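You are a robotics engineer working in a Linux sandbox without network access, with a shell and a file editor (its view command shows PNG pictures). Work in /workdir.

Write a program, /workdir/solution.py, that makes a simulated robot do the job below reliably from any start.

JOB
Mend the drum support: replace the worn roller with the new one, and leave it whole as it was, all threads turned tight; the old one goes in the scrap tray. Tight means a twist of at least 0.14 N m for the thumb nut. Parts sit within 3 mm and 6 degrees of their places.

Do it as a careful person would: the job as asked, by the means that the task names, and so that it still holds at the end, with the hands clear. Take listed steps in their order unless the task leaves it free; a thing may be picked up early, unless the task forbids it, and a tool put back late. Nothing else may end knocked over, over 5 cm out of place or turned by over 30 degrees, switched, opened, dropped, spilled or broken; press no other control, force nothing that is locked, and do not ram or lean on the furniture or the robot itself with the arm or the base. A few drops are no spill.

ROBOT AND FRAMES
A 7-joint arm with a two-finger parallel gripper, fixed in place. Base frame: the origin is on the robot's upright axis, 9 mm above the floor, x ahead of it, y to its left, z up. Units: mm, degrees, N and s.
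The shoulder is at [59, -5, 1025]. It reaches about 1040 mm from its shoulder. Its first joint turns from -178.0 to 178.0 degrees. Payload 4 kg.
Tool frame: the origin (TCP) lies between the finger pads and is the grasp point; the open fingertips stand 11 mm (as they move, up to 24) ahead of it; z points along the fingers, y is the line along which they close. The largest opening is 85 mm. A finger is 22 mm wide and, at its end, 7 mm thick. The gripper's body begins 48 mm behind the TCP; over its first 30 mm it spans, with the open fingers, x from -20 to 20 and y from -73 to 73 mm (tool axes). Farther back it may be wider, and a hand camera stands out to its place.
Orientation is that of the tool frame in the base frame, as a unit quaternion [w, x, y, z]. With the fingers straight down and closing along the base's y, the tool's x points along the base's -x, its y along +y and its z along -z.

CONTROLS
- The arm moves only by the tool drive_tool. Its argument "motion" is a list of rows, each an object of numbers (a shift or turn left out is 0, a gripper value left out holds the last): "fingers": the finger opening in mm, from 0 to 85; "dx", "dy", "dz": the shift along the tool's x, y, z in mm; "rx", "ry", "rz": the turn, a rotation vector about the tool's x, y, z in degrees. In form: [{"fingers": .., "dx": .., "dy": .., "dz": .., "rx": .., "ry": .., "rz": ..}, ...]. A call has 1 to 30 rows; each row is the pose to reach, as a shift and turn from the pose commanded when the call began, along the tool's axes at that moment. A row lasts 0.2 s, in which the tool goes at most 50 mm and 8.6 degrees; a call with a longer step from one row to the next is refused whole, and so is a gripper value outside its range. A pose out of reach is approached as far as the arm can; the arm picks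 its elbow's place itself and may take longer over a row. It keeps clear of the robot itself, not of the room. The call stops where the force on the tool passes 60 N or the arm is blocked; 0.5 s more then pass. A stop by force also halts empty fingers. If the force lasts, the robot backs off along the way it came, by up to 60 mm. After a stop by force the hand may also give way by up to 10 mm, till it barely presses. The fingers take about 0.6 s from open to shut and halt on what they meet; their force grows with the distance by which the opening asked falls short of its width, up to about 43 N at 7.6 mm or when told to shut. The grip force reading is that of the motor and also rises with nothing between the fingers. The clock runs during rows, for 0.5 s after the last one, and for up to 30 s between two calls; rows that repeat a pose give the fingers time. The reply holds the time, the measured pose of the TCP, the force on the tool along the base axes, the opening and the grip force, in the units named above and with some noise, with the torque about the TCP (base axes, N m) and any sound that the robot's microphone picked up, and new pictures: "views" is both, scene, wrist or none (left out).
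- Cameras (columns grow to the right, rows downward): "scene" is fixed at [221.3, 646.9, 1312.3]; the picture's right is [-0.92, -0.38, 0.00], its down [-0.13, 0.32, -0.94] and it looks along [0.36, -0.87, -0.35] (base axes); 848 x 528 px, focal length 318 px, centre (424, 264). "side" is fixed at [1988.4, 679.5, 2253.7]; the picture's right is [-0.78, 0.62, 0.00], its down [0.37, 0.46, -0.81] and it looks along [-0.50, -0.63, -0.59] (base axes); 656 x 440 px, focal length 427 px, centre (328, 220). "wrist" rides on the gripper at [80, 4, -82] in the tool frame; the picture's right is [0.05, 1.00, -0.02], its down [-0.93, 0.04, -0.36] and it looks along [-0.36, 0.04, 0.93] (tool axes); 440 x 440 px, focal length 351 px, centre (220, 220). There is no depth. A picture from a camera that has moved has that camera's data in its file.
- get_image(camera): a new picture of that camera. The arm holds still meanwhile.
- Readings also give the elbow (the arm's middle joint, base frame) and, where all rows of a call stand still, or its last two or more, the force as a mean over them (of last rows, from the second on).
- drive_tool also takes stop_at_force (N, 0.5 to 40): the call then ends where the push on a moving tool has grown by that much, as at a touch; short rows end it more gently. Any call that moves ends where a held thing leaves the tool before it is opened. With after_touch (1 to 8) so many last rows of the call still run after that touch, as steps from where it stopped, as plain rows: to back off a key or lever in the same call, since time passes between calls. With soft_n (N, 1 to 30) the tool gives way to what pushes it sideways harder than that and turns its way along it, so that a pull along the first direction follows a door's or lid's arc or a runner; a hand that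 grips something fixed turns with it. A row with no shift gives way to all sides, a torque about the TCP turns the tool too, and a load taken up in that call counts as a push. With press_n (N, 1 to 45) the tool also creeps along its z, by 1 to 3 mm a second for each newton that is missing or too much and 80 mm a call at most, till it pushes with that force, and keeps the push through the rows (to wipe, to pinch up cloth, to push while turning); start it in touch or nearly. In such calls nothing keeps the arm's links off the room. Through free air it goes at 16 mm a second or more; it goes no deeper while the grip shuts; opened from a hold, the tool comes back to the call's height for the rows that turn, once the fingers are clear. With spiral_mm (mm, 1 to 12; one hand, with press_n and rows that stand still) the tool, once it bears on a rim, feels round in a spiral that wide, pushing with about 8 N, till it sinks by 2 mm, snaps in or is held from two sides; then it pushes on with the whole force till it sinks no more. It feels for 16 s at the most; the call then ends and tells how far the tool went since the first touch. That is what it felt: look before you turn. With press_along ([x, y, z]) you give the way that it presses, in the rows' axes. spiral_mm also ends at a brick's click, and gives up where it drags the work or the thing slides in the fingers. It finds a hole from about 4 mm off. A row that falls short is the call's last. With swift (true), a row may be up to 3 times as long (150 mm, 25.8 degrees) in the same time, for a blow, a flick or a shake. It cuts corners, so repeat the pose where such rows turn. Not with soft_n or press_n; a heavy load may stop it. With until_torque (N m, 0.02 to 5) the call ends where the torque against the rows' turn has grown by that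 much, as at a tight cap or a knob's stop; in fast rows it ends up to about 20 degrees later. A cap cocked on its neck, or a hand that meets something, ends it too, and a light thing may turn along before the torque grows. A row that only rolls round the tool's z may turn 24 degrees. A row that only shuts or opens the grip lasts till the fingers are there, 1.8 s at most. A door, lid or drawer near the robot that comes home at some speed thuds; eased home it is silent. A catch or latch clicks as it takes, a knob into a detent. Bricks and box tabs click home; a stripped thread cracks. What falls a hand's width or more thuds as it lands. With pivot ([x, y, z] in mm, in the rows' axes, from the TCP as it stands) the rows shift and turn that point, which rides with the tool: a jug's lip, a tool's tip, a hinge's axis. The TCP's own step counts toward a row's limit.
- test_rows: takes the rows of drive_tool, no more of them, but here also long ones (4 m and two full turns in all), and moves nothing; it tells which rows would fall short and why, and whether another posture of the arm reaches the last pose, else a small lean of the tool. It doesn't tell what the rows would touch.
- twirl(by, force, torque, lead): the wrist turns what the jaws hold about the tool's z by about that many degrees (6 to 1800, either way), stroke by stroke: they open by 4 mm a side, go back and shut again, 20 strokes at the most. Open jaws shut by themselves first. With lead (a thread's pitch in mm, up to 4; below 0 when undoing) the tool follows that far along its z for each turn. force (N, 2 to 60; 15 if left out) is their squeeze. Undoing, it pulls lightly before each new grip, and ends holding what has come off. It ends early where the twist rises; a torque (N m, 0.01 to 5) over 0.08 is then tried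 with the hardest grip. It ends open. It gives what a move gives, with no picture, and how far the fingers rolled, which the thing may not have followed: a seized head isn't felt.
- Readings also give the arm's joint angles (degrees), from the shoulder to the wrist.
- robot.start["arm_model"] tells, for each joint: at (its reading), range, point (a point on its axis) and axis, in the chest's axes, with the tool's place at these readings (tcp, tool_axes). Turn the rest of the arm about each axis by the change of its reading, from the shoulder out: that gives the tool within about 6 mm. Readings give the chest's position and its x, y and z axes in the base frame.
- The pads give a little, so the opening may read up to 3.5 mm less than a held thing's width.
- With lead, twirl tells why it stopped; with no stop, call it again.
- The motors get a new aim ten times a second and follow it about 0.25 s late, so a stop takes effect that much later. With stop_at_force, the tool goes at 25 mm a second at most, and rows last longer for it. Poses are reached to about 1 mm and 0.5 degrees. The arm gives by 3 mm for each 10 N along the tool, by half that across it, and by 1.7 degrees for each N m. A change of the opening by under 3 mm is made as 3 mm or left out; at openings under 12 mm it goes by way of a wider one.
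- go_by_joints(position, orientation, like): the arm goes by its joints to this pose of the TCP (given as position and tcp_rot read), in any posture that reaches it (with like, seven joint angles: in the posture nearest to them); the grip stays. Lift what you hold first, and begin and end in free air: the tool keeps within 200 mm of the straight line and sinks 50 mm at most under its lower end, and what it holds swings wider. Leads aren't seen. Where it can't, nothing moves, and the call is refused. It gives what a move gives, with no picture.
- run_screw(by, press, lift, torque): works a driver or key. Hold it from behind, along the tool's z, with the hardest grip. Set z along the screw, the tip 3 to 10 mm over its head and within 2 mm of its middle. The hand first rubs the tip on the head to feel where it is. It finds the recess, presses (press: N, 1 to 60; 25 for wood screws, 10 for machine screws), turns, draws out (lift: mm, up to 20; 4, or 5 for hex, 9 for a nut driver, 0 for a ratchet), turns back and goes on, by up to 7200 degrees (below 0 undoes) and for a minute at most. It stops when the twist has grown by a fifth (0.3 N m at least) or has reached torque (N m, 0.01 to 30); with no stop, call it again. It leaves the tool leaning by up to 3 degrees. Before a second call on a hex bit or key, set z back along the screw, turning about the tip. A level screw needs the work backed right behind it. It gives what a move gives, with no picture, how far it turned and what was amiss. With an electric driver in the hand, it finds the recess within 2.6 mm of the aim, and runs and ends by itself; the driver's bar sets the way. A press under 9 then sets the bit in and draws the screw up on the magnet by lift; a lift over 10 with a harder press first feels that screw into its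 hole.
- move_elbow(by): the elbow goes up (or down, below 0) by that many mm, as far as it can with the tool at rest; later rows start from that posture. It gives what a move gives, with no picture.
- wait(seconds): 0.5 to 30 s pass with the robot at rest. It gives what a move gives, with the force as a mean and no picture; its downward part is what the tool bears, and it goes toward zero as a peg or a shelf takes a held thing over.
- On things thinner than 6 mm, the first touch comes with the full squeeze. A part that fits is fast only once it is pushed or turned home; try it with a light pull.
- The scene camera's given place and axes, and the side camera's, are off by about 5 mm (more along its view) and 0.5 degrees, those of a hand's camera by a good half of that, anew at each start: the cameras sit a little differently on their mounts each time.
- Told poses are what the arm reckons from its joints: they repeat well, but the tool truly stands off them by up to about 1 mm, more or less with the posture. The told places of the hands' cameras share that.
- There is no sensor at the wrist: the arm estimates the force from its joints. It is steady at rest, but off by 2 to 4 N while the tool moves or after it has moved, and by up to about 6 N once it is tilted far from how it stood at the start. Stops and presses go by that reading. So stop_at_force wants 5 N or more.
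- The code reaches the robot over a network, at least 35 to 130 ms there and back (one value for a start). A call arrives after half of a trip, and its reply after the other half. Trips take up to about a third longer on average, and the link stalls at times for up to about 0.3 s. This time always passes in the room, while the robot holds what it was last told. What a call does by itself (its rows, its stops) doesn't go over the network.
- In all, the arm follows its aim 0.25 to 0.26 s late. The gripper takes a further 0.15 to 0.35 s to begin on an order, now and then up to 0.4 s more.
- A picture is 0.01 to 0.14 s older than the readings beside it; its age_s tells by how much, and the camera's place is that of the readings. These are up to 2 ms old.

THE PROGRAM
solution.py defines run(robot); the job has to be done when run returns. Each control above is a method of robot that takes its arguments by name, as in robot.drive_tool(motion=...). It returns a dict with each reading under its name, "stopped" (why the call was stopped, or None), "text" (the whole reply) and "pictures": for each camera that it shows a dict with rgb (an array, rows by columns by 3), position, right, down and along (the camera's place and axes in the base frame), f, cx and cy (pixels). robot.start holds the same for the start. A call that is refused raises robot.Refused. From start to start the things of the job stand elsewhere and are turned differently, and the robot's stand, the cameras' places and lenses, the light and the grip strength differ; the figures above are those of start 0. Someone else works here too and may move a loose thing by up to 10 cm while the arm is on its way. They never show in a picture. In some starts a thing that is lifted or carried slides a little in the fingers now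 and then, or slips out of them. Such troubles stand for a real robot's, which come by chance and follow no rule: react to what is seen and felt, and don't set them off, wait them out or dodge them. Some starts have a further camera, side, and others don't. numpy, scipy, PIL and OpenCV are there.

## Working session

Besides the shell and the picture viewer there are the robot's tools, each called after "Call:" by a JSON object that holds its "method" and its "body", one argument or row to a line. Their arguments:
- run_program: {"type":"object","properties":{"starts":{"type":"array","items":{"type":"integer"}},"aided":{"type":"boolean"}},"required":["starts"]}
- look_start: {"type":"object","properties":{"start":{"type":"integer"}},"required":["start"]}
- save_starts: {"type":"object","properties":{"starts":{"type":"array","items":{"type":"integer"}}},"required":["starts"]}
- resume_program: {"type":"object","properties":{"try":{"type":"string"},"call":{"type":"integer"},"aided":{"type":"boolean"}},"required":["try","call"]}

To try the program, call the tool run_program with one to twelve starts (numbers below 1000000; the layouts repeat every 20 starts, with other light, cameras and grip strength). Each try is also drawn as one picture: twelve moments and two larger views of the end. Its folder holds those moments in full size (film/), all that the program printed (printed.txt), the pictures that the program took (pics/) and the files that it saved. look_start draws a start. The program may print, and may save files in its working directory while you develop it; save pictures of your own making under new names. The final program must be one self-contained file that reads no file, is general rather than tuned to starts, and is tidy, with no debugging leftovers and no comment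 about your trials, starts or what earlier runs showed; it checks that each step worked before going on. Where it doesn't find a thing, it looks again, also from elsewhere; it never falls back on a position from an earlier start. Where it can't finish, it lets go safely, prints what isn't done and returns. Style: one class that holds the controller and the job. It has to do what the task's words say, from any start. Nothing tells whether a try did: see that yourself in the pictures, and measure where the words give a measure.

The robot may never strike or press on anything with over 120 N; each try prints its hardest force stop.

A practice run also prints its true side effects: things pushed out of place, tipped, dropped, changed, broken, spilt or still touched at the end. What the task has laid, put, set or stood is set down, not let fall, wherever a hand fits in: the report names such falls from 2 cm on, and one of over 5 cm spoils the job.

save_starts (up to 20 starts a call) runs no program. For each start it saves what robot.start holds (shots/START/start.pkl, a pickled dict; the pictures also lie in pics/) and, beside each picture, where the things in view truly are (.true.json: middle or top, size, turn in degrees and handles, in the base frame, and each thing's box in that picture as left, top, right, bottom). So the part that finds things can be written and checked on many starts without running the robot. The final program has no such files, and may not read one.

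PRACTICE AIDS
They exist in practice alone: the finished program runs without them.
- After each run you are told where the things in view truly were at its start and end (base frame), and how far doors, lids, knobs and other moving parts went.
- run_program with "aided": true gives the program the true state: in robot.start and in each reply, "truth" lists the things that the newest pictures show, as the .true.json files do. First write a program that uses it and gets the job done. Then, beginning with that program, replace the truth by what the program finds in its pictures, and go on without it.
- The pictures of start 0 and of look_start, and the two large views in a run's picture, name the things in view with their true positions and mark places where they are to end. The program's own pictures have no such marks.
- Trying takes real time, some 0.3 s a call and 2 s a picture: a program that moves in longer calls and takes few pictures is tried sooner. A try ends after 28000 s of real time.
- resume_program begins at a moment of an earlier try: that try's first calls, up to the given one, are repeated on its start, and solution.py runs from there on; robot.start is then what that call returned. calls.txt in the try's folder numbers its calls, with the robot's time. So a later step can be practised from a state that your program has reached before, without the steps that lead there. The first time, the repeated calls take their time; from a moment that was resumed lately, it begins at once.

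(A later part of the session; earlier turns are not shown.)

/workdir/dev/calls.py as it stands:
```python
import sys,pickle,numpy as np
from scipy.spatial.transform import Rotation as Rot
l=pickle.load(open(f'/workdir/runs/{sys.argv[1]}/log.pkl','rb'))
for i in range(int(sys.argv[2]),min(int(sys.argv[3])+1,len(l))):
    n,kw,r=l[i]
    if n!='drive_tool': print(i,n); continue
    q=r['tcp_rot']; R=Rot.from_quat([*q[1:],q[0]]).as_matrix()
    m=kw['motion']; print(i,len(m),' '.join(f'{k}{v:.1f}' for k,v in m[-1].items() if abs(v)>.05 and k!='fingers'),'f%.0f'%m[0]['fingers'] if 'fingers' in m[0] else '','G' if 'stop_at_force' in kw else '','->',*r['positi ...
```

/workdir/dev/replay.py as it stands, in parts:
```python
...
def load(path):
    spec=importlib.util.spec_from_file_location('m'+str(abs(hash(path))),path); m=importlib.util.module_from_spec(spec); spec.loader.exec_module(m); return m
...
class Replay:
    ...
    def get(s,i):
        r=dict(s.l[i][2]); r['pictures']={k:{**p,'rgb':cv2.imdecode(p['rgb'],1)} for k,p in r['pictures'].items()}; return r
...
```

Call:
{"method": "run_program", "body": {
  "starts": [50,52,48,53,54,55,56,57,58,59,60,61],
  "aided": true
}}

```text
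start 50: the program ran to its end; ended at 994 s after 662 calls; force stops 0; side effects: none; picture: runs/017_start50/film.png
truly, at the start (base frame, mm): roller bracket middle [243.0, 513.0, 772.0], turned 6.0 degrees; new roller middle [37.0, 586.0, 746.0], turned -7.0 degrees; new roller middle [310.0, 520.0, 764.0], turned 6.0 degrees; spacer middle [310.0, 520.0, 782.0], turned 6.0 degrees; keeper bar middle [243.0, 513.0, 798.0], turned 6.0 degrees; thumb nut middle [176.0, 506.0, 804.0], turned 83.0 degrees; thumb nut middle [310.0, 520.0, 804.0], turned 44.0 degrees; worn roller middle [176.0, 506.0, 764.0], turned 6.0 degrees; scrap top [468.0, 528.0, 740.0], turned 153.0 degrees; dryer roller parts board middle [219.0, 501.0, 731.0], turned 1.0 degrees; scrap tray middle [468.0, 528.0, 750.0], turned 153.0 degrees
truly, at the end (base frame, mm): roller bracket middle [240.0, 510.0, 772.0], turned 5.0 degrees; new roller middle [174.0, 504.0, 764.0], turned -123.0 degrees; new roller middle [307.0, 516.0, 764.0], turned 5.0 degrees; keeper bar middle [240.0, 510.0, 798.0], turned 5.0 degrees; thumb nut middle [173.0, 504.0, 803.0], turned 78.0 degrees; thumb nut middle [307.0, 516.0, 803.0], turned 45.0 degrees; worn roller middle [469.0, 524.0, 750.0], turned -21.0 degrees; scrap top [454.0, 537.0, 740.0], turned 151.0 degrees; dryer roller parts board middle [219.0, 501.0, 731.0], turned 1.0 degrees; scrap tray middle [454.0, 537.0, 750.0], turned 151.0 degrees; drum support leaflet middle [165.0, 764.0, 860.0], turned -5.0 degrees
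The roller is replaced, both nuts are tight and the worn roller is in the tray.

start 52: the program ran to its end; ended at 788 s after 474 calls; force stops 0; side effects: none; picture: runs/017_start52/film.png
truly, at the start (base frame, mm): roller bracket middle [584.0, 338.0, 787.0], turned -35.0 degrees; new roller middle [375.0, 367.0, 760.0], turned -139.0 degrees; spacer middle [527.0, 377.0, 797.0], turned -35.0 degrees; new roller middle [640.0, 298.0, 778.0], turned -35.0 degrees; spacer middle [640.0, 298.0, 797.0], turned -35.0 degrees; keeper bar middle [584.0, 338.0, 814.0], turned -35.0 degrees; thumb nut middle [527.0, 377.0, 818.0], turned 59.0 degrees; thumb nut middle [640.0, 298.0, 820.0], turned 93.0 degrees; worn roller middle [527.0, 377.0, 778.0], turned -35.0 degrees; scrap top [743.0, 179.0, 754.0], turned -30.0 degrees
truly, at the end (base frame, mm): roller bracket middle [580.0, 338.0, 787.0], turned -34.0 degrees; new roller middle [522.0, 376.0, 778.0], turned -38.0 degrees; spacer middle [522.0, 376.0, 797.0], turned -49.0 degrees; new roller middle [637.0, 299.0, 778.0], turned -34.0 degrees; spacer middle [637.0, 299.0, 797.0], turned -34.0 degrees; keeper bar middle [579.0, 338.0, 814.0], turned -34.0 degrees; thumb nut middle [522.0, 376.0, 818.0], turned 17.0 degrees; thumb nut middle [637.0, 299.0, 818.0], turned 117.0 degrees; worn roller middle [743.0, 180.0, 765.0], turned -30.0 degrees; scrap top [743.0, 179.0, 754.0], turned -30.0 degrees; dryer roller parts board middle [594.0, 254.0, 745.0], turned -43.0 degrees; scrap tray middle [743.0, 179.0, 764.0], turned -30.0 degrees; drum support leaflet middle [780.0, 485.0, 874.0], turned -33.0 degrees
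The roller is replaced, both nuts are tight and the worn roller is in the tray.

start 48: the program ran to its end; ended at 790 s after 508 calls; force stops 0; side effects: none; picture: runs/017_start48/film.png
truly, at the start (base frame, mm): roller bracket middle [516.0, 260.0, 789.0], turned -42.0 degrees; new roller middle [379.0, 473.0, 763.0], turned 18.0 degrees; spacer middle [466.0, 304.0, 798.0], turned -42.0 degrees; new roller middle [566.0, 215.0, 780.0], turned -42.0 degrees; spacer middle [566.0, 215.0, 798.0], turned -42.0 degrees; keeper bar middle [516.0, 260.0, 814.0], turned -42.0 degrees; thumb nut middle [466.0, 304.0, 819.0], turned -42.0 degrees; thumb nut middle [566.0, 215.0, 819.0], turned -42.0 degrees; worn roller middle [466.0, 304.0, 780.0], turned -42.0 degrees; scrap top [729.0, 165.0, 756.0], turned 102.0 degrees; dryer roller parts board middle [592.0, 232.0, 748.0], turned -44.0 degrees; scrap tray middle [729.0, 165.0, 766.0], turned 102.0 degrees
truly, at the end (base frame, mm): roller bracket middle [512.0, 258.0, 789.0], turned -42.0 degrees; new roller middle [462.0, 302.0, 780.0], turned 96.0 degrees; spacer middle [462.0, 303.0, 798.0], turned -57.0 degrees; new roller middle [562.0, 214.0, 780.0], turned -42.0 degrees; spacer middle [562.0, 214.0, 798.0], turned -42.0 degrees; keeper bar middle [512.0, 258.0, 814.0], turned -42.0 degrees; thumb nut middle [462.0, 302.0, 819.0], turned -13.0 degrees; thumb nut middle [562.0, 214.0, 819.0], turned -47.0 degrees; worn roller middle [729.0, 165.0, 767.0], turned -78.0 degrees; scrap top [729.0, 166.0, 756.0], turned 102.0 degrees; dryer roller parts board middle [591.0, 232.0, 748.0], turned -44.0 degrees; scrap tray middle [729.0, 166.0, 766.0], turned 102.0 degrees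; drum support leaflet middle [782.0, 431.0, 877.0], turned -52.0 degrees
The roller is replaced, both nuts are tight and the worn roller is in the tray.

start 53: the program ran to its end; ended at 878 s after 546 calls; force stops 0; side effects: none; picture: runs/017_start53/film.png
truly, at the start (base frame, mm): roller bracket middle [568.0, 170.0, 782.0], turned -46.0 degrees; new roller middle [451.0, 378.0, 756.0], turned -1.0 degrees; spacer middle [522.0, 218.0, 791.0], turned -46.0 degrees; new roller middle [614.0, 123.0, 773.0], turned -46.0 degrees; spacer middle [614.0, 123.0, 791.0], turned -46.0 degrees; keeper bar middle [568.0, 170.0, 807.0], turned -46.0 degrees; thumb nut middle [522.0, 218.0, 812.0], turned -136.0 degrees; thumb nut middle [614.0, 123.0, 811.0], turned -46.0 degrees; worn roller middle [522.0, 218.0, 773.0], turned -46.0 degrees; scrap top [719.0, 4.0, 750.0], turned 87.0 degrees; dryer roller parts board middle [542.0, 194.0, 742.0], turned -46.0 degrees; drum support leaflet middle [724.0, 366.0, 870.0], turned -51.0 degrees; small orange t-shirt middle [298.0, 717.0, 768.0], its own corners (two of the hem, then the upper outer ends) [[282.0, 688.0, 746.0], [305.0, 700.0, 738.0], [399.0, 691.0, 738.0], [211.0, 774.0, 739.0]], the middle of its top edge [320.0, 759.0, 739.0], 21% lying open
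truly, at the end (base frame, mm): roller bracket middle [569.0, 172.0, 782.0], turned -46.0 degrees; new roller middle [524.0, 219.0, 773.0], turned 163.0 degrees; spacer middle [523.0, 220.0, 791.0], turned 37.0 degrees; new roller middle [615.0, 125.0, 773.0], turned -46.0 degrees; spacer middle [615.0, 125.0, 791.0], turned -46.0 degrees; keeper bar middle [569.0, 173.0, 807.0], turned -46.0 degrees; thumb nut middle [523.0, 220.0, 811.0], turned 145.0 degrees; thumb nut middle [615.0, 125.0, 811.0], turned 159.0 degrees; worn roller middle [719.0, 5.0, 760.0], turned -93.0 degrees; scrap top [719.0, 4.0, 750.0], turned 87.0 degrees; dryer roller parts board middle [543.0, 194.0, 742.0], turned -46.0 degrees; scrap tray middle [719.0, 4.0, 760.0], turned 87.0 degrees; drum support leaflet middle [724.0, 366.0, 870.0], turned -51.0 degrees
The roller is replaced, both nuts are tight and the worn roller is in the tray.

start 54: the program ran to its end; ended at 936 s after 561 calls; force stops 0; side effects: none; picture: runs/017_start54/film.png
truly, at the start (base frame, mm): roller bracket middle [434.0, 304.0, 782.0], turned -48.0 degrees; new roller middle [274.0, 453.0, 757.0], turned 107.0 degrees; spacer middle [390.0, 352.0, 791.0], turned -48.0 degrees; new roller middle [478.0, 256.0, 773.0], turned -48.0 degrees; keeper bar middle [434.0, 304.0, 807.0], turned -48.0 degrees; thumb nut middle [390.0, 352.0, 811.0], turned -48.0 degrees; thumb nut middle [478.0, 256.0, 813.0], turned -38.0 degrees; worn roller middle [390.0, 352.0, 773.0], turned -48.0 degrees; scrap top [638.0, 181.0, 750.0], turned -143.0 degrees; dryer roller parts board middle [460.0, 340.0, 742.0], turned -43.0 degrees
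truly, at the end (base frame, mm): roller bracket middle [436.0, 300.0, 782.0], turned -48.0 degrees; new roller middle [392.0, 348.0, 773.0], turned 179.0 degrees; spacer middle [393.0, 349.0, 791.0], turned -63.0 degrees; new roller middle [479.0, 251.0, 773.0], turned -48.0 degrees; keeper bar middle [436.0, 300.0, 807.0], turned -48.0 degrees; thumb nut middle [392.0, 348.0, 811.0], turned 118.0 degrees; thumb nut middle [479.0, 251.0, 811.0], turned -47.0 degrees; worn roller middle [638.0, 181.0, 760.0], turned -52.0 degrees; scrap top [639.0, 181.0, 750.0], turned -143.0 degrees; dryer roller parts board middle [461.0, 340.0, 742.0], turned -43.0 degrees; scrap tray middle [639.0, 181.0, 760.0], turned -143.0 degrees; drum support leaflet middle [650.0, 541.0, 870.0], turned -44.0 degrees
The roller is replaced, both nuts are tight and the worn roller is in the tray.

start 55: the program ran to its end; ended at 888 s after 556 calls; force stops 0; side effects: none; picture: runs/017_start55/film.png
truly, at the start (base frame, mm): roller bracket middle [505.0, 276.0, 788.0], turned -66.0 degrees; new roller middle [345.0, 458.0, 762.0], turned 160.0 degrees; spacer middle [478.0, 337.0, 797.0], turned -66.0 degrees; new roller middle [532.0, 216.0, 779.0], turned -66.0 degrees; spacer middle [532.0, 216.0, 797.0], turned -66.0 degrees; keeper bar middle [505.0, 276.0, 813.0], turned -66.0 degrees; thumb nut middle [478.0, 337.0, 819.0], turned -51.0 degrees; thumb nut middle [532.0, 216.0, 818.0], turned -66.0 degrees; worn roller middle [478.0, 337.0, 779.0], turned -66.0 degrees; scrap top [695.0, 116.0, 756.0], turned -170.0 degrees
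truly, at the end (base frame, mm): roller bracket middle [510.0, 284.0, 788.0], turned -66.0 degrees; new roller middle [483.0, 344.0, 779.0], turned -145.0 degrees; new roller middle [537.0, 224.0, 779.0], turned -66.0 degrees; keeper bar middle [510.0, 284.0, 813.0], turned -66.0 degrees; thumb nut middle [483.0, 344.0, 818.0], turned 45.0 degrees; thumb nut middle [537.0, 224.0, 818.0], turned -161.0 degrees; worn roller middle [696.0, 118.0, 766.0], turned -79.0 degrees; dryer roller parts board middle [542.0, 291.0, 747.0], turned -50.0 degrees; scrap tray middle [696.0, 116.0, 766.0], turned -170.0 degrees; drum support leaflet middle [733.0, 447.0, 876.0], turned -50.0 degrees
The roller is replaced, both nuts are tight and the worn roller is in the tray.

start 56: the program ran to its end; ended at 910 s after 605 calls; force stops 0; side effects: none; picture: runs/017_start56/film.png
truly, at the start (base frame, mm): roller bracket middle [467.0, 229.0, 782.0], turned -49.0 degrees; new roller middle [242.0, 470.0, 756.0], turned 179.0 degrees; spacer middle [423.0, 280.0, 792.0], turned -49.0 degrees; new roller middle [512.0, 178.0, 773.0], turned -49.0 degrees; spacer middle [512.0, 178.0, 792.0], turned -49.0 degrees; keeper bar middle [467.0, 229.0, 808.0], turned -49.0 degrees; thumb nut middle [423.0, 280.0, 814.0], turned -50.0 degrees; thumb nut middle [512.0, 178.0, 813.0], turned 107.0 degrees; worn roller middle [423.0, 280.0, 773.0], turned -49.0 degrees; scrap top [637.0, 120.0, 749.0], turned 161.0 degrees; scrap tray middle [637.0, 120.0, 760.0], turned 161.0 degrees; dryer roller parts board middle [476.0, 276.0, 741.0], turned -47.0 degrees
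truly, at the end (base frame, mm): roller bracket middle [461.0, 230.0, 782.0], turned -49.0 degrees; new roller middle [417.0, 281.0, 773.0], turned -108.0 degrees; spacer middle [416.0, 281.0, 792.0], turned -50.0 degrees; new roller middle [505.0, 178.0, 773.0], turned -49.0 degrees; keeper bar middle [461.0, 230.0, 808.0], turned -50.0 degrees; thumb nut middle [417.0, 281.0, 813.0], turned 25.0 degrees; thumb nut middle [505.0, 178.0, 813.0], turned 44.0 degrees; worn roller middle [636.0, 120.0, 760.0], turned -108.0 degrees; scrap top [637.0, 120.0, 749.0], turned 161.0 degrees; dryer roller parts board middle [476.0, 276.0, 741.0], turned -47.0 degrees; scrap tray middle [637.0, 120.0, 760.0], turned 161.0 degrees; drum support leaflet middle [670.0, 466.0, 870.0], turned -43.0 degrees
The roller is replaced, both nuts are tight and the worn roller is in the tray.

start 57: the program ran to its end; ended at 991 s after 675 calls; force stops 0; side effects: none; picture: runs/017_start57/film.png
truly, at the start (base frame, mm): roller bracket middle [522.0, 249.0, 778.0], turned -61.0 degrees; new roller middle [339.0, 481.0, 752.0], turned -57.0 degrees; new roller middle [555.0, 190.0, 769.0], turned -61.0 degrees; spacer middle [555.0, 190.0, 787.0], turned -61.0 degrees; keeper bar middle [522.0, 249.0, 804.0], turned -61.0 degrees; thumb nut middle [490.0, 308.0, 808.0], turned -61.0 degrees; thumb nut middle [555.0, 190.0, 811.0], turned -73.0 degrees; worn roller middle [490.0, 308.0, 769.0], turned -61.0 degrees; scrap top [699.0, 79.0, 745.0], turned -69.0 degrees; scrap tray middle [699.0, 79.0, 756.0], turned -69.0 degrees; dryer roller parts board middle [505.0, 249.0, 737.0], turned -42.0 degrees
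truly, at the end (base frame, mm): roller bracket middle [528.0, 238.0, 778.0], turned -61.0 degrees; new roller middle [495.0, 296.0, 769.0], turned -59.0 degrees; new roller middle [560.0, 179.0, 769.0], turned -61.0 degrees; keeper bar middle [529.0, 238.0, 804.0], turned -61.0 degrees; thumb nut middle [495.0, 297.0, 808.0], turned 27.0 degrees; thumb nut middle [560.0, 179.0, 808.0], turned -148.0 degrees; worn roller middle [699.0, 80.0, 756.0], turned -69.0 degrees; scrap top [699.0, 79.0, 745.0], turned -70.0 degrees; dryer roller parts board middle [505.0, 249.0, 737.0], turned -42.0 degrees; scrap tray middle [699.0, 79.0, 756.0], turned -70.0 degrees; drum support leaflet middle [661.0, 453.0, 865.0], turned -44.0 degrees
The roller is replaced, both nuts are tight and the worn roller is in the tray.

start 58: the program ran to its end; ended at 794 s after 495 calls; force stops 0; side effects: none; picture: runs/017_start58/film.png
truly, at the start (base frame, mm): roller bracket middle [522.0, 223.0, 789.0], turned -58.0 degrees; new roller middle [346.0, 485.0, 763.0], turned -81.0 degrees; spacer middle [486.0, 279.0, 799.0], turned -58.0 degrees; new roller middle [558.0, 166.0, 781.0], turned -58.0 degrees; spacer middle [558.0, 166.0, 799.0], turned -58.0 degrees; keeper bar middle [522.0, 223.0, 815.0], turned -58.0 degrees; thumb nut middle [486.0, 279.0, 820.0], turned -40.0 degrees; thumb nut middle [558.0, 166.0, 819.0], turned -58.0 degrees; worn roller middle [486.0, 279.0, 781.0], turned -58.0 degrees; scrap top [715.0, 91.0, 757.0], turned 173.0 degrees; dryer roller parts board middle [539.0, 260.0, 749.0], turned -51.0 degrees
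truly, at the end (base frame, mm): roller bracket middle [522.0, 226.0, 789.0], turned -58.0 degrees; new roller middle [487.0, 282.0, 781.0], turned -8.0 degrees; spacer middle [487.0, 282.0, 799.0], turned -58.0 degrees; new roller middle [558.0, 169.0, 781.0], turned -58.0 degrees; spacer middle [558.0, 169.0, 799.0], turned -58.0 degrees; keeper bar middle [522.0, 226.0, 815.0], turned -58.0 degrees; thumb nut middle [487.0, 282.0, 819.0], turned -85.0 degrees; thumb nut middle [558.0, 169.0, 819.0], turned 154.0 degrees; worn roller middle [715.0, 91.0, 767.0], turned -98.0 degrees; scrap top [715.0, 92.0, 757.0], turned 173.0 degrees; dryer roller parts board middle [540.0, 260.0, 749.0], turned -51.0 degrees; scrap tray middle [715.0, 92.0, 767.0], turned 173.0 degrees; drum support leaflet middle [732.0, 418.0, 877.0], turned -54.0 degrees
The roller is replaced, both nuts are tight and the worn roller is in the tray.

start 59: the program ran to its end; ended at 873 s after 531 calls; force stops 0; side effects: none; picture: runs/017_start59/film.png
truly, at the start (base frame, mm): roller bracket middle [638.0, 96.0, 773.0], turned -42.0 degrees; new roller middle [423.0, 218.0, 747.0], turned -165.0 degrees; spacer middle [587.0, 143.0, 783.0], turned -42.0 degrees; new roller middle [689.0, 50.0, 764.0], turned -42.0 degrees; spacer middle [689.0, 50.0, 783.0], turned -42.0 degrees; keeper bar middle [638.0, 96.0, 800.0], turned -42.0 degrees; thumb nut middle [587.0, 143.0, 805.0], turned -42.0 degrees; thumb nut middle [689.0, 50.0, 806.0], turned 2.0 degrees; worn roller middle [587.0, 143.0, 764.0], turned -42.0 degrees; scrap top [789.0, -52.0, 740.0], turned -139.0 degrees; dryer roller parts board middle [604.0, 112.0, 732.0], turned -50.0 degrees
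truly, at the end (base frame, mm): roller bracket middle [639.0, 97.0, 773.0], turned -43.0 degrees; new roller middle [588.0, 144.0, 764.0], turned -57.0 degrees; spacer middle [588.0, 144.0, 783.0], turned -43.0 degrees; new roller middle [690.0, 50.0, 764.0], turned -43.0 degrees; spacer middle [690.0, 50.0, 783.0], turned -43.0 degrees; keeper bar middle [639.0, 97.0, 800.0], turned -42.0 degrees; thumb nut middle [588.0, 144.0, 805.0], turned -111.0 degrees; thumb nut middle [690.0, 50.0, 805.0], turned 20.0 degrees; worn roller middle [789.0, -52.0, 751.0], turned -49.0 degrees; scrap top [789.0, -52.0, 740.0], turned -139.0 degrees; dryer roller parts board middle [604.0, 112.0, 732.0], turned -50.0 degrees; scrap tray middle [789.0, -52.0, 750.0], turned -139.0 degrees; drum support leaflet middle [798.0, 281.0, 860.0], turned -56.0 degrees
The roller is replaced, both nuts are tight and the worn roller is in the tray.

start 60: the program ran to its end; ended at 908 s after 561 calls; force stops 0; side effects: none; picture: runs/017_start60/film.png
truly, at the start (base frame, mm): roller bracket middle [528.0, 172.0, 772.0], turned -56.0 degrees; new roller middle [678.0, 144.0, 745.0], turned -113.0 degrees; spacer middle [489.0, 230.0, 782.0], turned -56.0 degrees; new roller middle [567.0, 115.0, 763.0], turned -56.0 degrees; keeper bar middle [528.0, 172.0, 799.0], turned -56.0 degrees; thumb nut middle [489.0, 230.0, 803.0], turned -56.0 degrees; thumb nut middle [567.0, 115.0, 804.0], turned -168.0 degrees; worn roller middle [489.0, 230.0, 763.0], turned -56.0 degrees; scrap top [731.0, -9.0, 738.0], turned -47.0 degrees
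truly, at the end (base frame, mm): roller bracket middle [532.0, 171.0, 772.0], turned -56.0 degrees; new roller middle [493.0, 229.0, 763.0], turned 101.0 degrees; spacer middle [493.0, 229.0, 782.0], turned -68.0 degrees; new roller middle [570.0, 114.0, 763.0], turned -56.0 degrees; keeper bar middle [532.0, 171.0, 799.0], turned -57.0 degrees; thumb nut middle [493.0, 229.0, 803.0], turned -142.0 degrees; thumb nut middle [570.0, 114.0, 803.0], turned 110.0 degrees; worn roller middle [731.0, -8.0, 749.0], turned -48.0 degrees; scrap top [732.0, -8.0, 738.0], turned -47.0 degrees; dryer roller parts board middle [565.0, 191.0, 730.0], turned -52.0 degrees; scrap tray middle [732.0, -8.0, 748.0], turned -47.0 degrees; drum support leaflet middle [762.0, 377.0, 858.0], turned -49.0 degrees
The roller is replaced, both nuts are tight and the worn roller is in the tray.

start 61: the program ran to its end; ended at 941 s after 576 calls; force stops 0; side effects: none; picture: runs/017_start61/film.png
truly, at the start (base frame, mm): roller bracket middle [404.0, -317.0, 771.0], turned -88.0 degrees; new roller middle [450.0, -24.0, 745.0], turned -166.0 degrees; spacer middle [401.0, -249.0, 781.0], turned -88.0 degrees; new roller middle [407.0, -384.0, 762.0], turned -88.0 degrees; spacer middle [407.0, -384.0, 781.0], turned -88.0 degrees; keeper bar middle [404.0, -317.0, 797.0], turned -88.0 degrees; thumb nut middle [401.0, -249.0, 804.0], turned 24.0 degrees; thumb nut middle [407.0, -384.0, 801.0], turned -88.0 degrees; worn roller middle [401.0, -249.0, 762.0], turned -88.0 degrees; scrap top [460.0, -540.0, 738.0], turned -47.0 degrees; dryer roller parts board middle [447.0, -294.0, 730.0], turned -89.0 degrees; scrap tray middle [460.0, -540.0,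 748.0], turned -47.0 degrees; drum support leaflet middle [716.0, -296.0, 859.0], turned -97.0 degrees
truly, at the end (base frame, mm): roller bracket middle [405.0, -312.0, 771.0], turned -88.0 degrees; new roller middle [404.0, -245.0, 762.0], turned -69.0 degrees; spacer middle [404.0, -244.0, 781.0], turned -89.0 degrees; new roller middle [407.0, -379.0, 762.0], turned -88.0 degrees; keeper bar middle [406.0, -312.0, 797.0], turned -88.0 degrees; thumb nut middle [404.0, -245.0, 801.0], turned -71.0 degrees; thumb nut middle [407.0, -379.0, 801.0], turned -16.0 degrees; worn roller middle [461.0, -540.0, 749.0], turned -136.0 degrees; scrap top [461.0, -540.0, 738.0], turned -47.0 degrees; dryer roller parts board middle [447.0, -294.0, 730.0], turned -89.0 degrees; scrap tray middle [461.0, -540.0, 748.0], turned -47.0 degrees; drum support leaflet middle [716.0, -296.0, 859.0], turned -97.0 degrees
The roller is replaced, both nuts are tight and the worn roller is in the tray.
```

```bash
cd /workdir && grep -e LOST -e '!!' -e binds -e blocked -e straighten runs/017_*/log.txt | cut -c10-130; grep -v -e candidate -e ' spot ' runs/017_start50/log.txt | sed -n '/scrap the worn/,/fit the new/p' | cut -c1-110
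```

```text
start48/log.txt:356 !! stopped in row 4: the torque grew by the amount asked; the commanded pose is now the measured one 
start48/log.txt:376 !! stopped in row 10: the torque grew by the amount asked; the commanded pose is now the measured one
start48/log.txt:402 !! stopped in row 8: the torque grew by the amount asked; the commanded pose is now the measured one 
start48/log.txt:486 !! stopped in row 11: the torque grew by the amount asked; the commanded pose is now the measured one
start50/log.txt:222 !! stopped in row 5: the held thing left the tool; the commanded pose is now the measured one ['heard
start50/log.txt:222 t358  LOST ('spacer', 1) 0.00
start50/log.txt:537 !! stopped in row 6: the torque grew by the amount asked; the commanded pose is now the measured one 
start50/log.txt:638 !! stopped in row 4: the torque grew by the amount asked; the commanded pose is now the measured one 
start52/log.txt:368 !! stopped in row 15: the torque grew by the amount asked; the commanded pose is now the measured one
start52/log.txt:455 !! stopped in row 15: the torque grew by the amount asked; the commanded pose is now the measured one
start53/log.txt:368 !! stopped in row 3: the torque grew by the amount asked; the commanded pose is now the measured one 
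start53/log.txt:388 !! stopped in row 4: the torque grew by the amount asked; the commanded pose is now the measured one 
start53/log.txt:413 !! stopped in row 7: the torque grew by the amount asked; the commanded pose is now the measured one 
start53/log.txt:434 !! stopped in row 5: the torque grew by the amount asked; the commanded pose is now the measured one 
start53/log.txt:524 !! stopped in row 9: the torque grew by the amount asked; the commanded pose is now the measured one 
start54/log.txt:399 !! stopped in row 12: the torque grew by the amount asked; the commanded pose is now the measured one
start54/log.txt:533 !! stopped in row 3: the torque grew by the amount asked; the commanded pose is now the measured one 
start55/log.txt:247 !! stopped in row 12: the held thing left the tool; the commanded pose is now the measured one []
start55/log.txt:247 t410  LOST ('worn roller', 1) 34.80
start55/log.txt:431 !! stopped in row 7: the torque grew by the amount asked; the commanded pose is now the measured one 
start55/log.txt:524 !! stopped in row 13: the torque grew by the amount asked; the commanded pose is now the measured one
start56/log.txt:103 !! stopped in row 1: the held thing left the tool; the commanded pose is now the measured one []
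start56/log.txt:103 t184  LOST ('nut', -1) 22.30
start56/log.txt:119 !! stopped in row 3: the torque grew by the amount asked; the commanded pose is now the measured one 
start56/log.txt:133 !! stopped in row 5: the held thing left the tool; the commanded pose is now the measured one ['heard
start56/log.txt:133 t220  LOST ('nut', -1) 22.00
start56/log.txt:221 !! stopped in row 3: the held thing left the tool; the commanded pose is now the measured one ['heard
start56/log.txt:221 t358  LOST ('nut', 1) 21.70
start56/log.txt:453 !! stopped in row 7: the torque grew by the amount asked; the commanded pose is now the measured one 
start56/log.txt:585 !! stopped in row 14: the torque grew by the amount asked; the commanded pose is now the measured one
start57/log.txt:417 !! stopped in row 3: the held thing left the tool; the commanded pose is now the measured one []
start57/log.txt:417 t601  LOST ('nut', 1) 0.00
start57/log.txt:511 !! stopped in row 13: the torque grew by the amount asked; the commanded pose is now the measured one
start57/log.txt:647 !! stopped in row 8: the torque grew by the amount asked; the commanded pose is now the measured one 
start58/log.txt:269 !! stopped in row 18: the held thing left the tool; the commanded pose is now the measured one []
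start58/log.txt:269 t436  LOST ('new roller', 1) 42.40
start59/log.txt:415 !! stopped in row 13: the torque grew by the amount asked; the commanded pose is now the measured one
start59/log.txt:509 !! stopped in row 14: the torque grew by the amount asked; the commanded pose is now the measured one
start60/log.txt:425 !! stopped in row 5: the torque grew by the amount asked; the commanded pose is now the measured one 
start60/log.txt:445 !! stopped in row 16: the torque grew by the amount asked; the commanded pose is now the measured one
start60/log.txt:544 !! stopped in row 16: the torque grew by the amount asked; the commanded pose is now the measured one
start61/log.txt:423 !! stopped in row 5: the torque grew by the amount asked; the commanded pose is now the measured one 
start61/log.txt:500 !! stopped in row 5: the torque grew by the amount asked; the commanded pose is now the measured one 
start61/log.txt:533 !! stopped in row 5: the torque grew by the amount asked; the commanded pose is now the measured one 
start61/log.txt:554 !! stopped in row 6: the torque grew by the amount asked; the commanded pose is now the measured one 
245 t387 STEP scrap the worn roller
249 t391   bracket [-0.11 -0.21  0.    0.08] [] [0.96]
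254 t398  grasp ('worn roller', 1) -0.89
258 t406   tray [467.77 527.9  735.33] [104.02 104.28] 62.35 True
262 t413   stop at 14.62 [1.6, 0.4, 0.5]
263 t415  set down ('worn roller', 1) 0.72 [0.4, -0.1, -0.1]
268 t422   tray [467.75 527.61 735.33] [103.77 103.77] 62.10 True
268 t422    tint worn roller 0.10
268 t422 STEP fit the new roller
```

```bash
cd /workdir && python dev/drops.py 017 | grep -v '^==.*replaced.*XX' | cut -c1-190; cat > dev/track.py <<'E'
import sys,pickle,numpy as np
l=pickle.load(open(f'/workdir/runs/{sys.argv[1]}/log.pkl','rb')); last=None; li=0
for i,(n,kw,r) in enumerate(l):
    for t in r.get('truth') or []:
        if t['name']==sys.argv[2]:
            c=np.array(t.get('centre') or t['top'])
            if last is None or np.linalg.norm(c-last)>float(sys.argv[3]): print('after',li,'at',i,c,t['yaw'],t.get('tilt')); last=c
            li=i
E
python dev/track.py 017_start50 scrap 1.5; python dev/track.py 017_start57 'roller bracket' 2.5; for x in "50 219 223" "56 99 104" "56 130 134" "56 218 222" "57 414 418" "58 264 270"; do set -- $x; echo == $1; python dev/calls.py 017_start$1 $2 $3 | cut -c1-120; done
```

```text
== 017_start48 The roller is replaced, both nuts are tight and th
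== 017_start50 The roller is replaced, both nuts are tight and th
   222 !! stopped in row 5: the held thing left the -> 233:pick 0 s0.98 true t180 z0 (-222,56)
== 017_start52 The roller is replaced, both nuts are tight and th
== 017_start53 The roller is replaced, both nuts are tight and th
== 017_start54 The roller is replaced, both nuts are tight and th
== 017_start55 The roller is replaced, both nuts are tight and th
   247 !! stopped in row 12: the held thing left the -> 252:on  s1.00 true t0 z17 (-70,6)
== 017_start56 The roller is replaced, both nuts are tight and th
   103 !! stopped in row 1: the held thing left the -> 108:on  s1.00 true t0 z67 (69,-3); 133 !! stopped in row 5: the held thing left the tool; the c; 143:pick 0 s0.92 true t0 z0 (208,-18)
   133 !! stopped in row 5: the held thing left the -> 143:pick 0 s0.92 true t0 z0 (208,-18)
   221 !! stopped in row 3: the held thing left the -> 231:pick 0 s0.97 true t0 z0 (-155,-3)
== 017_start57 The roller is replaced, both nuts are tight and th
   417 !! stopped in row 3: the held thing left the -> 426:pick 180 s0.91 true t180 z0 (-167,-73); tip -25 0.00 40.40; tip 55 0.00 26.40; 454:pick 0 s0.92 true t0 z0 (-196,-162)
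== 017_start58 The roller is replaced, both nuts are tight and th
   269 !! stopped in row 18: the held thing left the -> 273:on  s1.00 true t0 z17 (-67,0); 275:on  s1.00 true t0 z17 (-67,0)
== 017_start59 The roller is replaced, both nuts are tight and th
== 017_start60 The roller is replaced, both nuts are tight and th
== 017_start61 The roller is replaced, both nuts are tight and th
after 0 at 0 [468. 528. 740.] 153.0 None
after 346 at 347 [454. 537. 740.] 151.0 None
after 0 at 0 [522. 249. 778.] -61.0 0
after 54 at 55 [522. 246. 778.] -62.0 0
after 73 at 74 [524. 243. 778.] -62.0 0
after 120 at 121 [526. 239. 778.] -62.0 0
after 145 at 146 [527. 235. 778.] -61.0 0
after 605 at 606 [529. 237. 778.] -61.0 0
== 50
219 1  f0  -> 172.3 499.0 800.7 y-173.3 ln -0.1 -0.2 F 0.3 -0.5 3.4 T 0.08 w 21.2 
220 11 dz-42.5  G -> 172.5 499.7 843.9 y-173.5 ln 0.0 -0.2 F 0.5 -1.4 0.2 T -0.05 w 21.2 
221 1 dz-26.9   -> 172.3 499.1 870.5 y-173.3 ln -0.1 -0.2 F 0.7 0.1 -1.1 T 0.04 w 21.2 
222 5 dx190.3 dy42.2 rz-30.0   -> -11.5 519.3 870.2 y-145.2 ln -0.0 -0.3 F -0.5 -0.9 0.1 T 0.09 w 0.0 stopped in r
223 1  f34  -> -11.4 519.2 870.2 y-145.2 ln -0.2 -0.3 F -0.5 -1.0 0.1 T 0.09 w 33.9 
== 56
99 14 dz-2.0 rz-300.0   -> 510.9 174.0 842.0 y169.1 ln 0.1 0.1 F 0.3 0.8 -1.3 T -0.01 w 26.4 
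100 1 dz-3.0   -> 510.8 173.7 844.5 y168.9 ln 0.1 -0.0 F 0.0 0.0 -2.3 T 0.08 w 26.4 
101 1 dz-3.0   -> 511.0 173.6 847.6 y168.9 ln 0.1 -0.0 F 0.6 0.3 -1.9 T 0.0 w 26.4 
102 2 dz-8.0  G -> 510.5 174.1 856.0 y168.9 ln 0.0 0.0 F 0.6 -1.2 -2.3 T 0.08 w 26.4 
103 1 dz-24.3   -> 511.0 174.2 880.1 y168.9 ln -0.2 0.0 F 0.5 -0.1 0.5 T 0.05 w 22.3 stopped in r
104 1  f40  -> 511.0 174.1 880.0 y168.9 ln -0.2 0.0 F 0.6 -0.1 0.5 T 0.05 w 40.3 
== 56
130 1 dz-3.0   -> 510.8 174.7 849.1 y168.7 ln 0.2 0.1 F 0.6 0.6 -2.1 T 0.01 w 26.7 
131 2 dz-7.3  G -> 510.9 174.9 856.7 y168.7 ln 0.4 0.1 F 1.9 -0.9 -1.5 T 0.08 w 26.7 
132 1 dz-24.3   -> 510.4 174.8 881.3 y168.7 ln 0.3 0.2 F 1.3 -1.8 -1.5 T -0.01 w 26.7 
133 5 dx-129.3 dy-130.5 rz38.7   -> 612.4 20.7 880.1 y130.2 ln -0.3 0.5 F 0.3 -0.7 -0.3 T 0.12 w 22.0 stopped in r
134 1  f40  -> 612.8 20.8 880.5 y130.2 ln -0.1 0.3 F 0.6 -0.2 -0.3 T 0.12 w 40.0 
== 56
218 1 dz-3.0   -> 419.9 279.0 848.3 y-176.8 ln -0.1 -0.0 F 0.8 -0.8 -2.3 T 0.08 w 26.4 
219 3 dz-8.0  G -> 419.4 279.5 856.4 y-176.8 ln -0.1 -0.0 F 1.2 0.1 -1.7 T -0.1 w 26.4 
220 1 dz-24.3   -> 419.6 279.1 881.1 y-176.8 ln -0.1 0.1 F 0.1 -0.5 -0.8 T -0.03 w 26.4 
221 3 dx65.6 dy82.3 rz-7.7   -> 349.8 358.3 881.1 y-169.2 ln 0.0 -0.1 F 0.3 -0.1 0.5 T -0.03 w 21.7 stopped in r
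222 1  f40  -> 350.2 358.4 880.9 y-169.2 ln -0.1 -0.0 F 0.0 0.2 1.0 T 0.07 w 40.0 
== 57
414 8 dz39.1  G -> 427.1 376.4 769.9 y132.2 ln 0.1 0.5 F 0.5 -0.3 0.8 T 0.08 w 39.6 
415 1  f0  -> 427.5 376.8 770.1 y132.2 ln 0.1 0.5 F 1.5 0.3 0.0 T 0.11 w 26.8 
416 1    -> 427.5 376.8 770.2 y132.2 ln 0.1 0.5 F 1.5 0.3 0.1 T 0.12 w 26.8 
417 3 dz-106.1   -> 426.9 376.1 876.6 y132.2 ln 0.2 0.2 F -1.3 -0.1 -1.8 T 0.09 w 0.0 stopped in r
418 1  f40  -> 427.0 376.1 876.4 y132.2 ln 0.2 0.2 F -1.0 0.0 -1.8 T 0.06 w 40.0 
== 58
264 1 dz30.2   -> 487.1 280.1 858.0 y122.4 ln -0.1 -0.1 F 0.4 1.6 0.3 T 0.1 w 53.3 
265 1    -> 486.9 279.8 857.9 y122.4 ln -0.2 -0.0 F 1.1 1.4 0.7 T 0.13 w 53.3 
266 1 dx-0.4 dy-0.2   -> 486.9 279.8 857.9 y122.4 ln -0.2 -0.0 F 1.0 1.4 0.8 T 0.13 w 53.3 
267 1 dx-0.1 dy-0.2   -> 486.9 279.8 857.9 y122.4 ln -0.2 -0.0 F 0.9 1.5 0.8 T 0.12 w 53.3 
268 1 dx-0.1 dy-0.2   -> 486.9 279.8 857.9 y122.4 ln -0.1 -0.2 F 1.0 1.6 0.8 T 0.12 w 53.3 
269 24 dz58.8  G -> 486.7 279.1 815.0 y122.4 ln -0.1 -0.2 F 0.6 1.9 1.5 T 0.22 w 42.4 stopped in r
270 1  f66  -> 486.5 278.9 814.9 y122.3 ln -0.2 -0.3 F 0.6 1.9 1.9 T 0.14 w 66.0 
```

```bash
cd /workdir && python dev/calls.py 017_start50 342 349 | cut -c1-120; grep -v -e candidate -e ' spot ' runs/017_start50/log.txt | awk '$1>=300 && $1<=420' | cut -c1-110 | head -50; python - <<'E'
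import pickle
l=pickle.load(open('/workdir/runs/017_start50/log.pkl','rb'))
for i in range(268,349):
    for t in l[i][2].get('truth') or []:
        if t['name']=='scrap' and l[i][2]['pictures']: print(i,t['top'])
E
```

```text
342 2 dx39.3 dz40.0 f21  -> 9.9 457.1 871.0 y-144.0 ln -0.1 0.3 F -0.2 -0.5 1.5 T -0.01 w 20.3 
343 2 dz67.0   -> 9.4 457.2 803.3 y-144.0 ln -0.1 0.3 F 0.7 -0.2 1.5 T 0.01 w 20.3 
344 1    -> 9.8 457.3 803.6 y-144.0 ln -0.1 0.4 F 0.4 -0.4 1.4 T -0.01 w 20.3 
345 1 dx-0.2 dy-0.2 rz0.1   -> 9.8 457.4 803.7 y-144.0 ln -0.1 0.4 F 0.4 -0.3 1.5 T -0.01 w 20.3 
346 8 dz35.5  G -> 9.7 457.4 767.6 y-144.0 ln -0.1 0.4 F 0.9 -1.3 1.4 T 0.04 w 20.3 
347 1  f0  -> 9.7 457.3 768.6 y-144.0 ln -0.1 0.4 F 0.1 -0.5 1.2 T 0.08 w 7.5 
348 1    -> 9.7 457.3 768.6 y-144.0 ln -0.1 0.4 F 0.4 -0.2 1.6 T 0.12 w 7.5 
349 3 dz-102.5   -> 10.3 457.1 871.3 y-144.0 ln -0.1 0.4 F 1.4 0.6 -1.1 T 0.04 w 7.5 
303 t467  grasp ('new roller', 1) -0.89
304 t468   in hand [-0.28 -0.45 24.97] -144.00 0.87
308 t472   bracket [-0.13 -0.18 -0.   -0.  ] [] [1.]
308 t472   in hand now [ 0.19  0.22 -0.  ] 0.00 0.85
310 t480  lower ('new roller', 1) [0. 0.] rise -0.05 0 [0.25 0.6 ] [-0.2, 0.2, 1.8]
313 t483   bracket [ 0.04  0.19  0.   -0.05] [] [0.99]
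313 t483   on stud ('new roller', 1) [-0.12  0.35  0.35] 1.00
313 t483    tint new roller -0.00
313 t483 STEP refit the spacer
316 t486    tint spacer -0.27
319 t490  pick ('spacer', 1) 0 [-20.72 521.24 735.  ] -0.33 0.00 0.98
324 t496  grasp ('spacer', 1) -0.79
325 t496   in hand [-0.16 -0.3  28.27] -158.44 0.90
329 t503   bracket [ 0.01  0.1   0.   -0.02] [] [1.]
329 t503   in hand now [-0.42 -0.25 -0.  ] 0.00 0.88
334 t511  lower ('spacer', 1) [0. 0.] rise -0.04 0 [-0.18 -0.4 ] [-0.2, -0.2, 0.9]
337 t514   bracket [0.18 0.25 0.   0.01] [] [1.]
337 t514   on stud ('spacer', 1) [-0.07 -0.25  0.2 ] 0.94
337 t514    tint spacer -0.22
337 t514 STEP refit the bar
341 t518    tint bar 0.03
344 t522  pick ('bar', 0) 0 [  9.96 457.13 735.13] -0.20 -143.96 0.95
347 t526  grasp ('bar', 0) -0.17
348 t526   in hand [-0.19 -0.2  33.27] 0.25 0.90
352 t533   bracket [ 0.   -0.02  0.    0.06] [] [1.]
352 t533   in hand now [-0.09 -0.33  0.  ] -0.29 0.57
357 t539  lower ('bar', 0) [0. 0.] rise 3.72 0 [0.78 0.75] [0.2, -0.6, 1.5]
358 t540   in hand now [ 0.05 -0.57 -0.  ] -0.34 0.67
363 t544  lower ('bar', 0) [0. 0.] rise 3.82 0 [-0.65 -0.31] [0.3, -0.6, 0.9]
366 t548  lower ('bar', 0) [0.9 0. ] rise 3.82 0 [0.94 0.26] [0.7, -0.8, -0.1]
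371 t553  lower ('bar', 0) [0.45 0.78] rise 3.82 0 [0.81 1.06] [0.5, -1.0, 0.9]
372 t554   in hand now [ 0.01 -0.17 -0.  ] -0.11 0.61
375 t557  lower ('bar', 0) [-0.45  0.78] rise 3.82 0 [-0.42  0.6 ] [1.1, -0.5, -0.1]
378 t560  lower ('bar', 0) [-0.9  0. ] rise 3.82 0 [-0.82  0.26] [0.7, -0.7, 3.2]
383 t565  lower ('bar', 0) [-0.45 -0.78] rise 3.83 0 [-0.8  -0.77] [1.5, -0.6, 1.2]
384 t566   in hand now [-0.07 -0.24  0.  ] 0.02 0.70
387 t569  lower ('bar', 0) [ 0.45 -0.78] rise 3.82 0 [ 0.28 -0.53] [0.8, 0.6, 1.5]
392 t574  lower ('bar', 0) [1.8 0. ] rise 3.82 0 [ 1.38 -0.05] [-0.8, -1.9, -1.0]
397 t579  lower ('bar', 0) [1.27 1.27] rise 3.82 0 [2.22 1.19] [0.5, -0.4, 0.7]
398 t580   in hand now [0.03 0.13 0.  ] -0.10 0.72
403 t585  lower ('bar', 0) [0.  1.8] rise 3.72 0 [0.02 1.73] [0.9, -2.7, -0.6]
408 t590  lower ('bar', 0) [-1.27  1.27] rise 3.72 0 [-1.98  1.93] [0.4, -1.1, 0.5]
413 t595  lower ('bar', 0) [-1.8  0. ] rise 3.92 0 [-2.23 -0.1 ] [0.3, -0.8, 2.6]
414 t596   in hand now [-0.37  0.13  0.  ] -0.01 0.59
418 t599  lower ('bar', 0) [-1.27 -1.27] rise 3.82 0 [-1.28 -1.34] [0.7, 1.1, 0.8]
268 [469.0, 528.0, 740.0]
271 [469.0, 528.0, 740.0]
274 [469.0, 528.0, 740.0]
281 [469.0, 528.0, 740.0]
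286 [469.0, 528.0, 740.0]
296 [469.0, 528.0, 740.0]
299 [469.0, 528.0, 740.0]
304 [469.0, 528.0, 740.0]
308 [469.0, 528.0, 740.0]
313 [469.0, 528.0, 740.0]
316 [469.0, 528.0, 740.0]
319 [469.0, 528.0, 740.0]
325 [469.0, 528.0, 740.0]
329 [469.0, 528.0, 740.0]
337 [469.0, 528.0, 740.0]
341 [469.0, 528.0, 740.0]
344 [469.0, 528.0, 740.0]
348 [454.0, 537.0, 740.0]
```

```bash
cd /workdir && cat dev/replay.py; python - <<'E'
import pickle,cv2,numpy as np
ims=[]
for run,name,after in (('016_start41','spacer',238),('016_start46','keeper bar',201),('016_start49','new roller',284),('016_start51','worn roller',238)):
    l=pickle.load(open(f'runs/{run}/log.pkl','rb')); best=None
    for i in range(after+1,len(l)):
        r=l[i][2]
        if not r['pictures']: continue
        for t in r.get('truth') or []:
            if t['name']==name and (t['tilt'] or (name=='spacer' and t['centre'][2]<760)):
                p=r['pictures']['wrist']; d=np.array(t['centre'])-p['position']; z=d@p['along']
                u=220+p['f']*(d@p['right'])/z; v=220+p['f']*(d@p['down'])/z
                if 50<u<390 and 50<v<330 and (best is None or z<best[0]): best=(z,i,t)
    print(run,best[1],round(best[0]),best[2]['tilt'],best[2]['foot_top_z'])
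    ims.append(cv2.imdecode(l[best[1]][2]['pictures']['wrist']['rgb'],1)[...,::-1])
cv2.imwrite('/tmp/m.png',cv2.resize(np.hstack(ims),None,fx=.8,fy=.8,interpolation=cv2.INTER_AREA))
E
```

```text
import sys,os,pickle,importlib.util,numpy as np,cv2,copy
def load(path):
    spec=importlib.util.spec_from_file_location('m'+str(abs(hash(path))),path); m=importlib.util.module_from_spec(spec); spec.loader.exec_module(m); return m
class End(BaseException): pass
class Replay:
    class Refused(Exception): pass
    def __init__(s,run,stop=None):
        s.l=pickle.load(open(f'/workdir/runs/{run}/log.pkl','rb')); s.i=0; s.start=s.get(0); s.stop=stop or len(s.l)
    def get(s,i):
        r=dict(s.l[i][2]); r['pictures']={k:{**p,'rgb':cv2.imdecode(p['rgb'],1)} for k,p in r['pictures'].items()}; return r
    def __getattr__(s,name):
        def call(**kw):
            s.i+=1
            if s.i>=s.stop or s.l[s.i][0]!=name: raise End()
            return s.get(s.i)
        return call
def replay(run,hook=None,stop=None):
    m=load(f'/workdir/runs/{run}/solution.py'); C=m.DrumSupportRepair
    C.log=C.log_image=C.log_fit=lambda *a: None
    if hook: hook(C)
    j=C(Replay(run,stop))
    try: j.run()
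    except End: pass
    return j
def crop(j,v,things,size=70,out=420,dots=True):
    c=j.project(v,things[0].place[None]+[0,0,10])[0]; k=out/(2*size)
    im=cv2.warpAffine(v.rgb,np.array([[k,0,out/2-k*c[0]],[0,k,out/2-k*c[1]]]),(out,out),flags=cv2.INTER_CUBIC).clip(0,255).astype(np.uint8)[...,::-1].copy()
    if dots:
        E=j.edges_of(things); E=E[(((v.eye-E[:,:3])*E[:,6:9]).sum(1)>=0)&j.in_sight(v,E[:,:3],things)]
        for u in j.project(v,E[:,:3]): cv2.circle(im,tuple(np.round((u-c)*k+out/2).astype(int)),1,(0,255,0),-1)
    return im
def grid(ims,n,path='/tmp/m.png'):
    ims=ims+[ims[0]*0]*(-len(ims)%n); cv2.imwrite(path,np.vstack([np.hstack(ims[i:i+n]) for i in range(0,len(ims),n)]))
016_start41 302 158 0 [739.0, 755.0]
016_start46 206 208 113 [730.0, 785.0]
016_start49 295 204 19 [730.0, 773.0]
016_start51 261 156 19 [730.0, 774.0]
```

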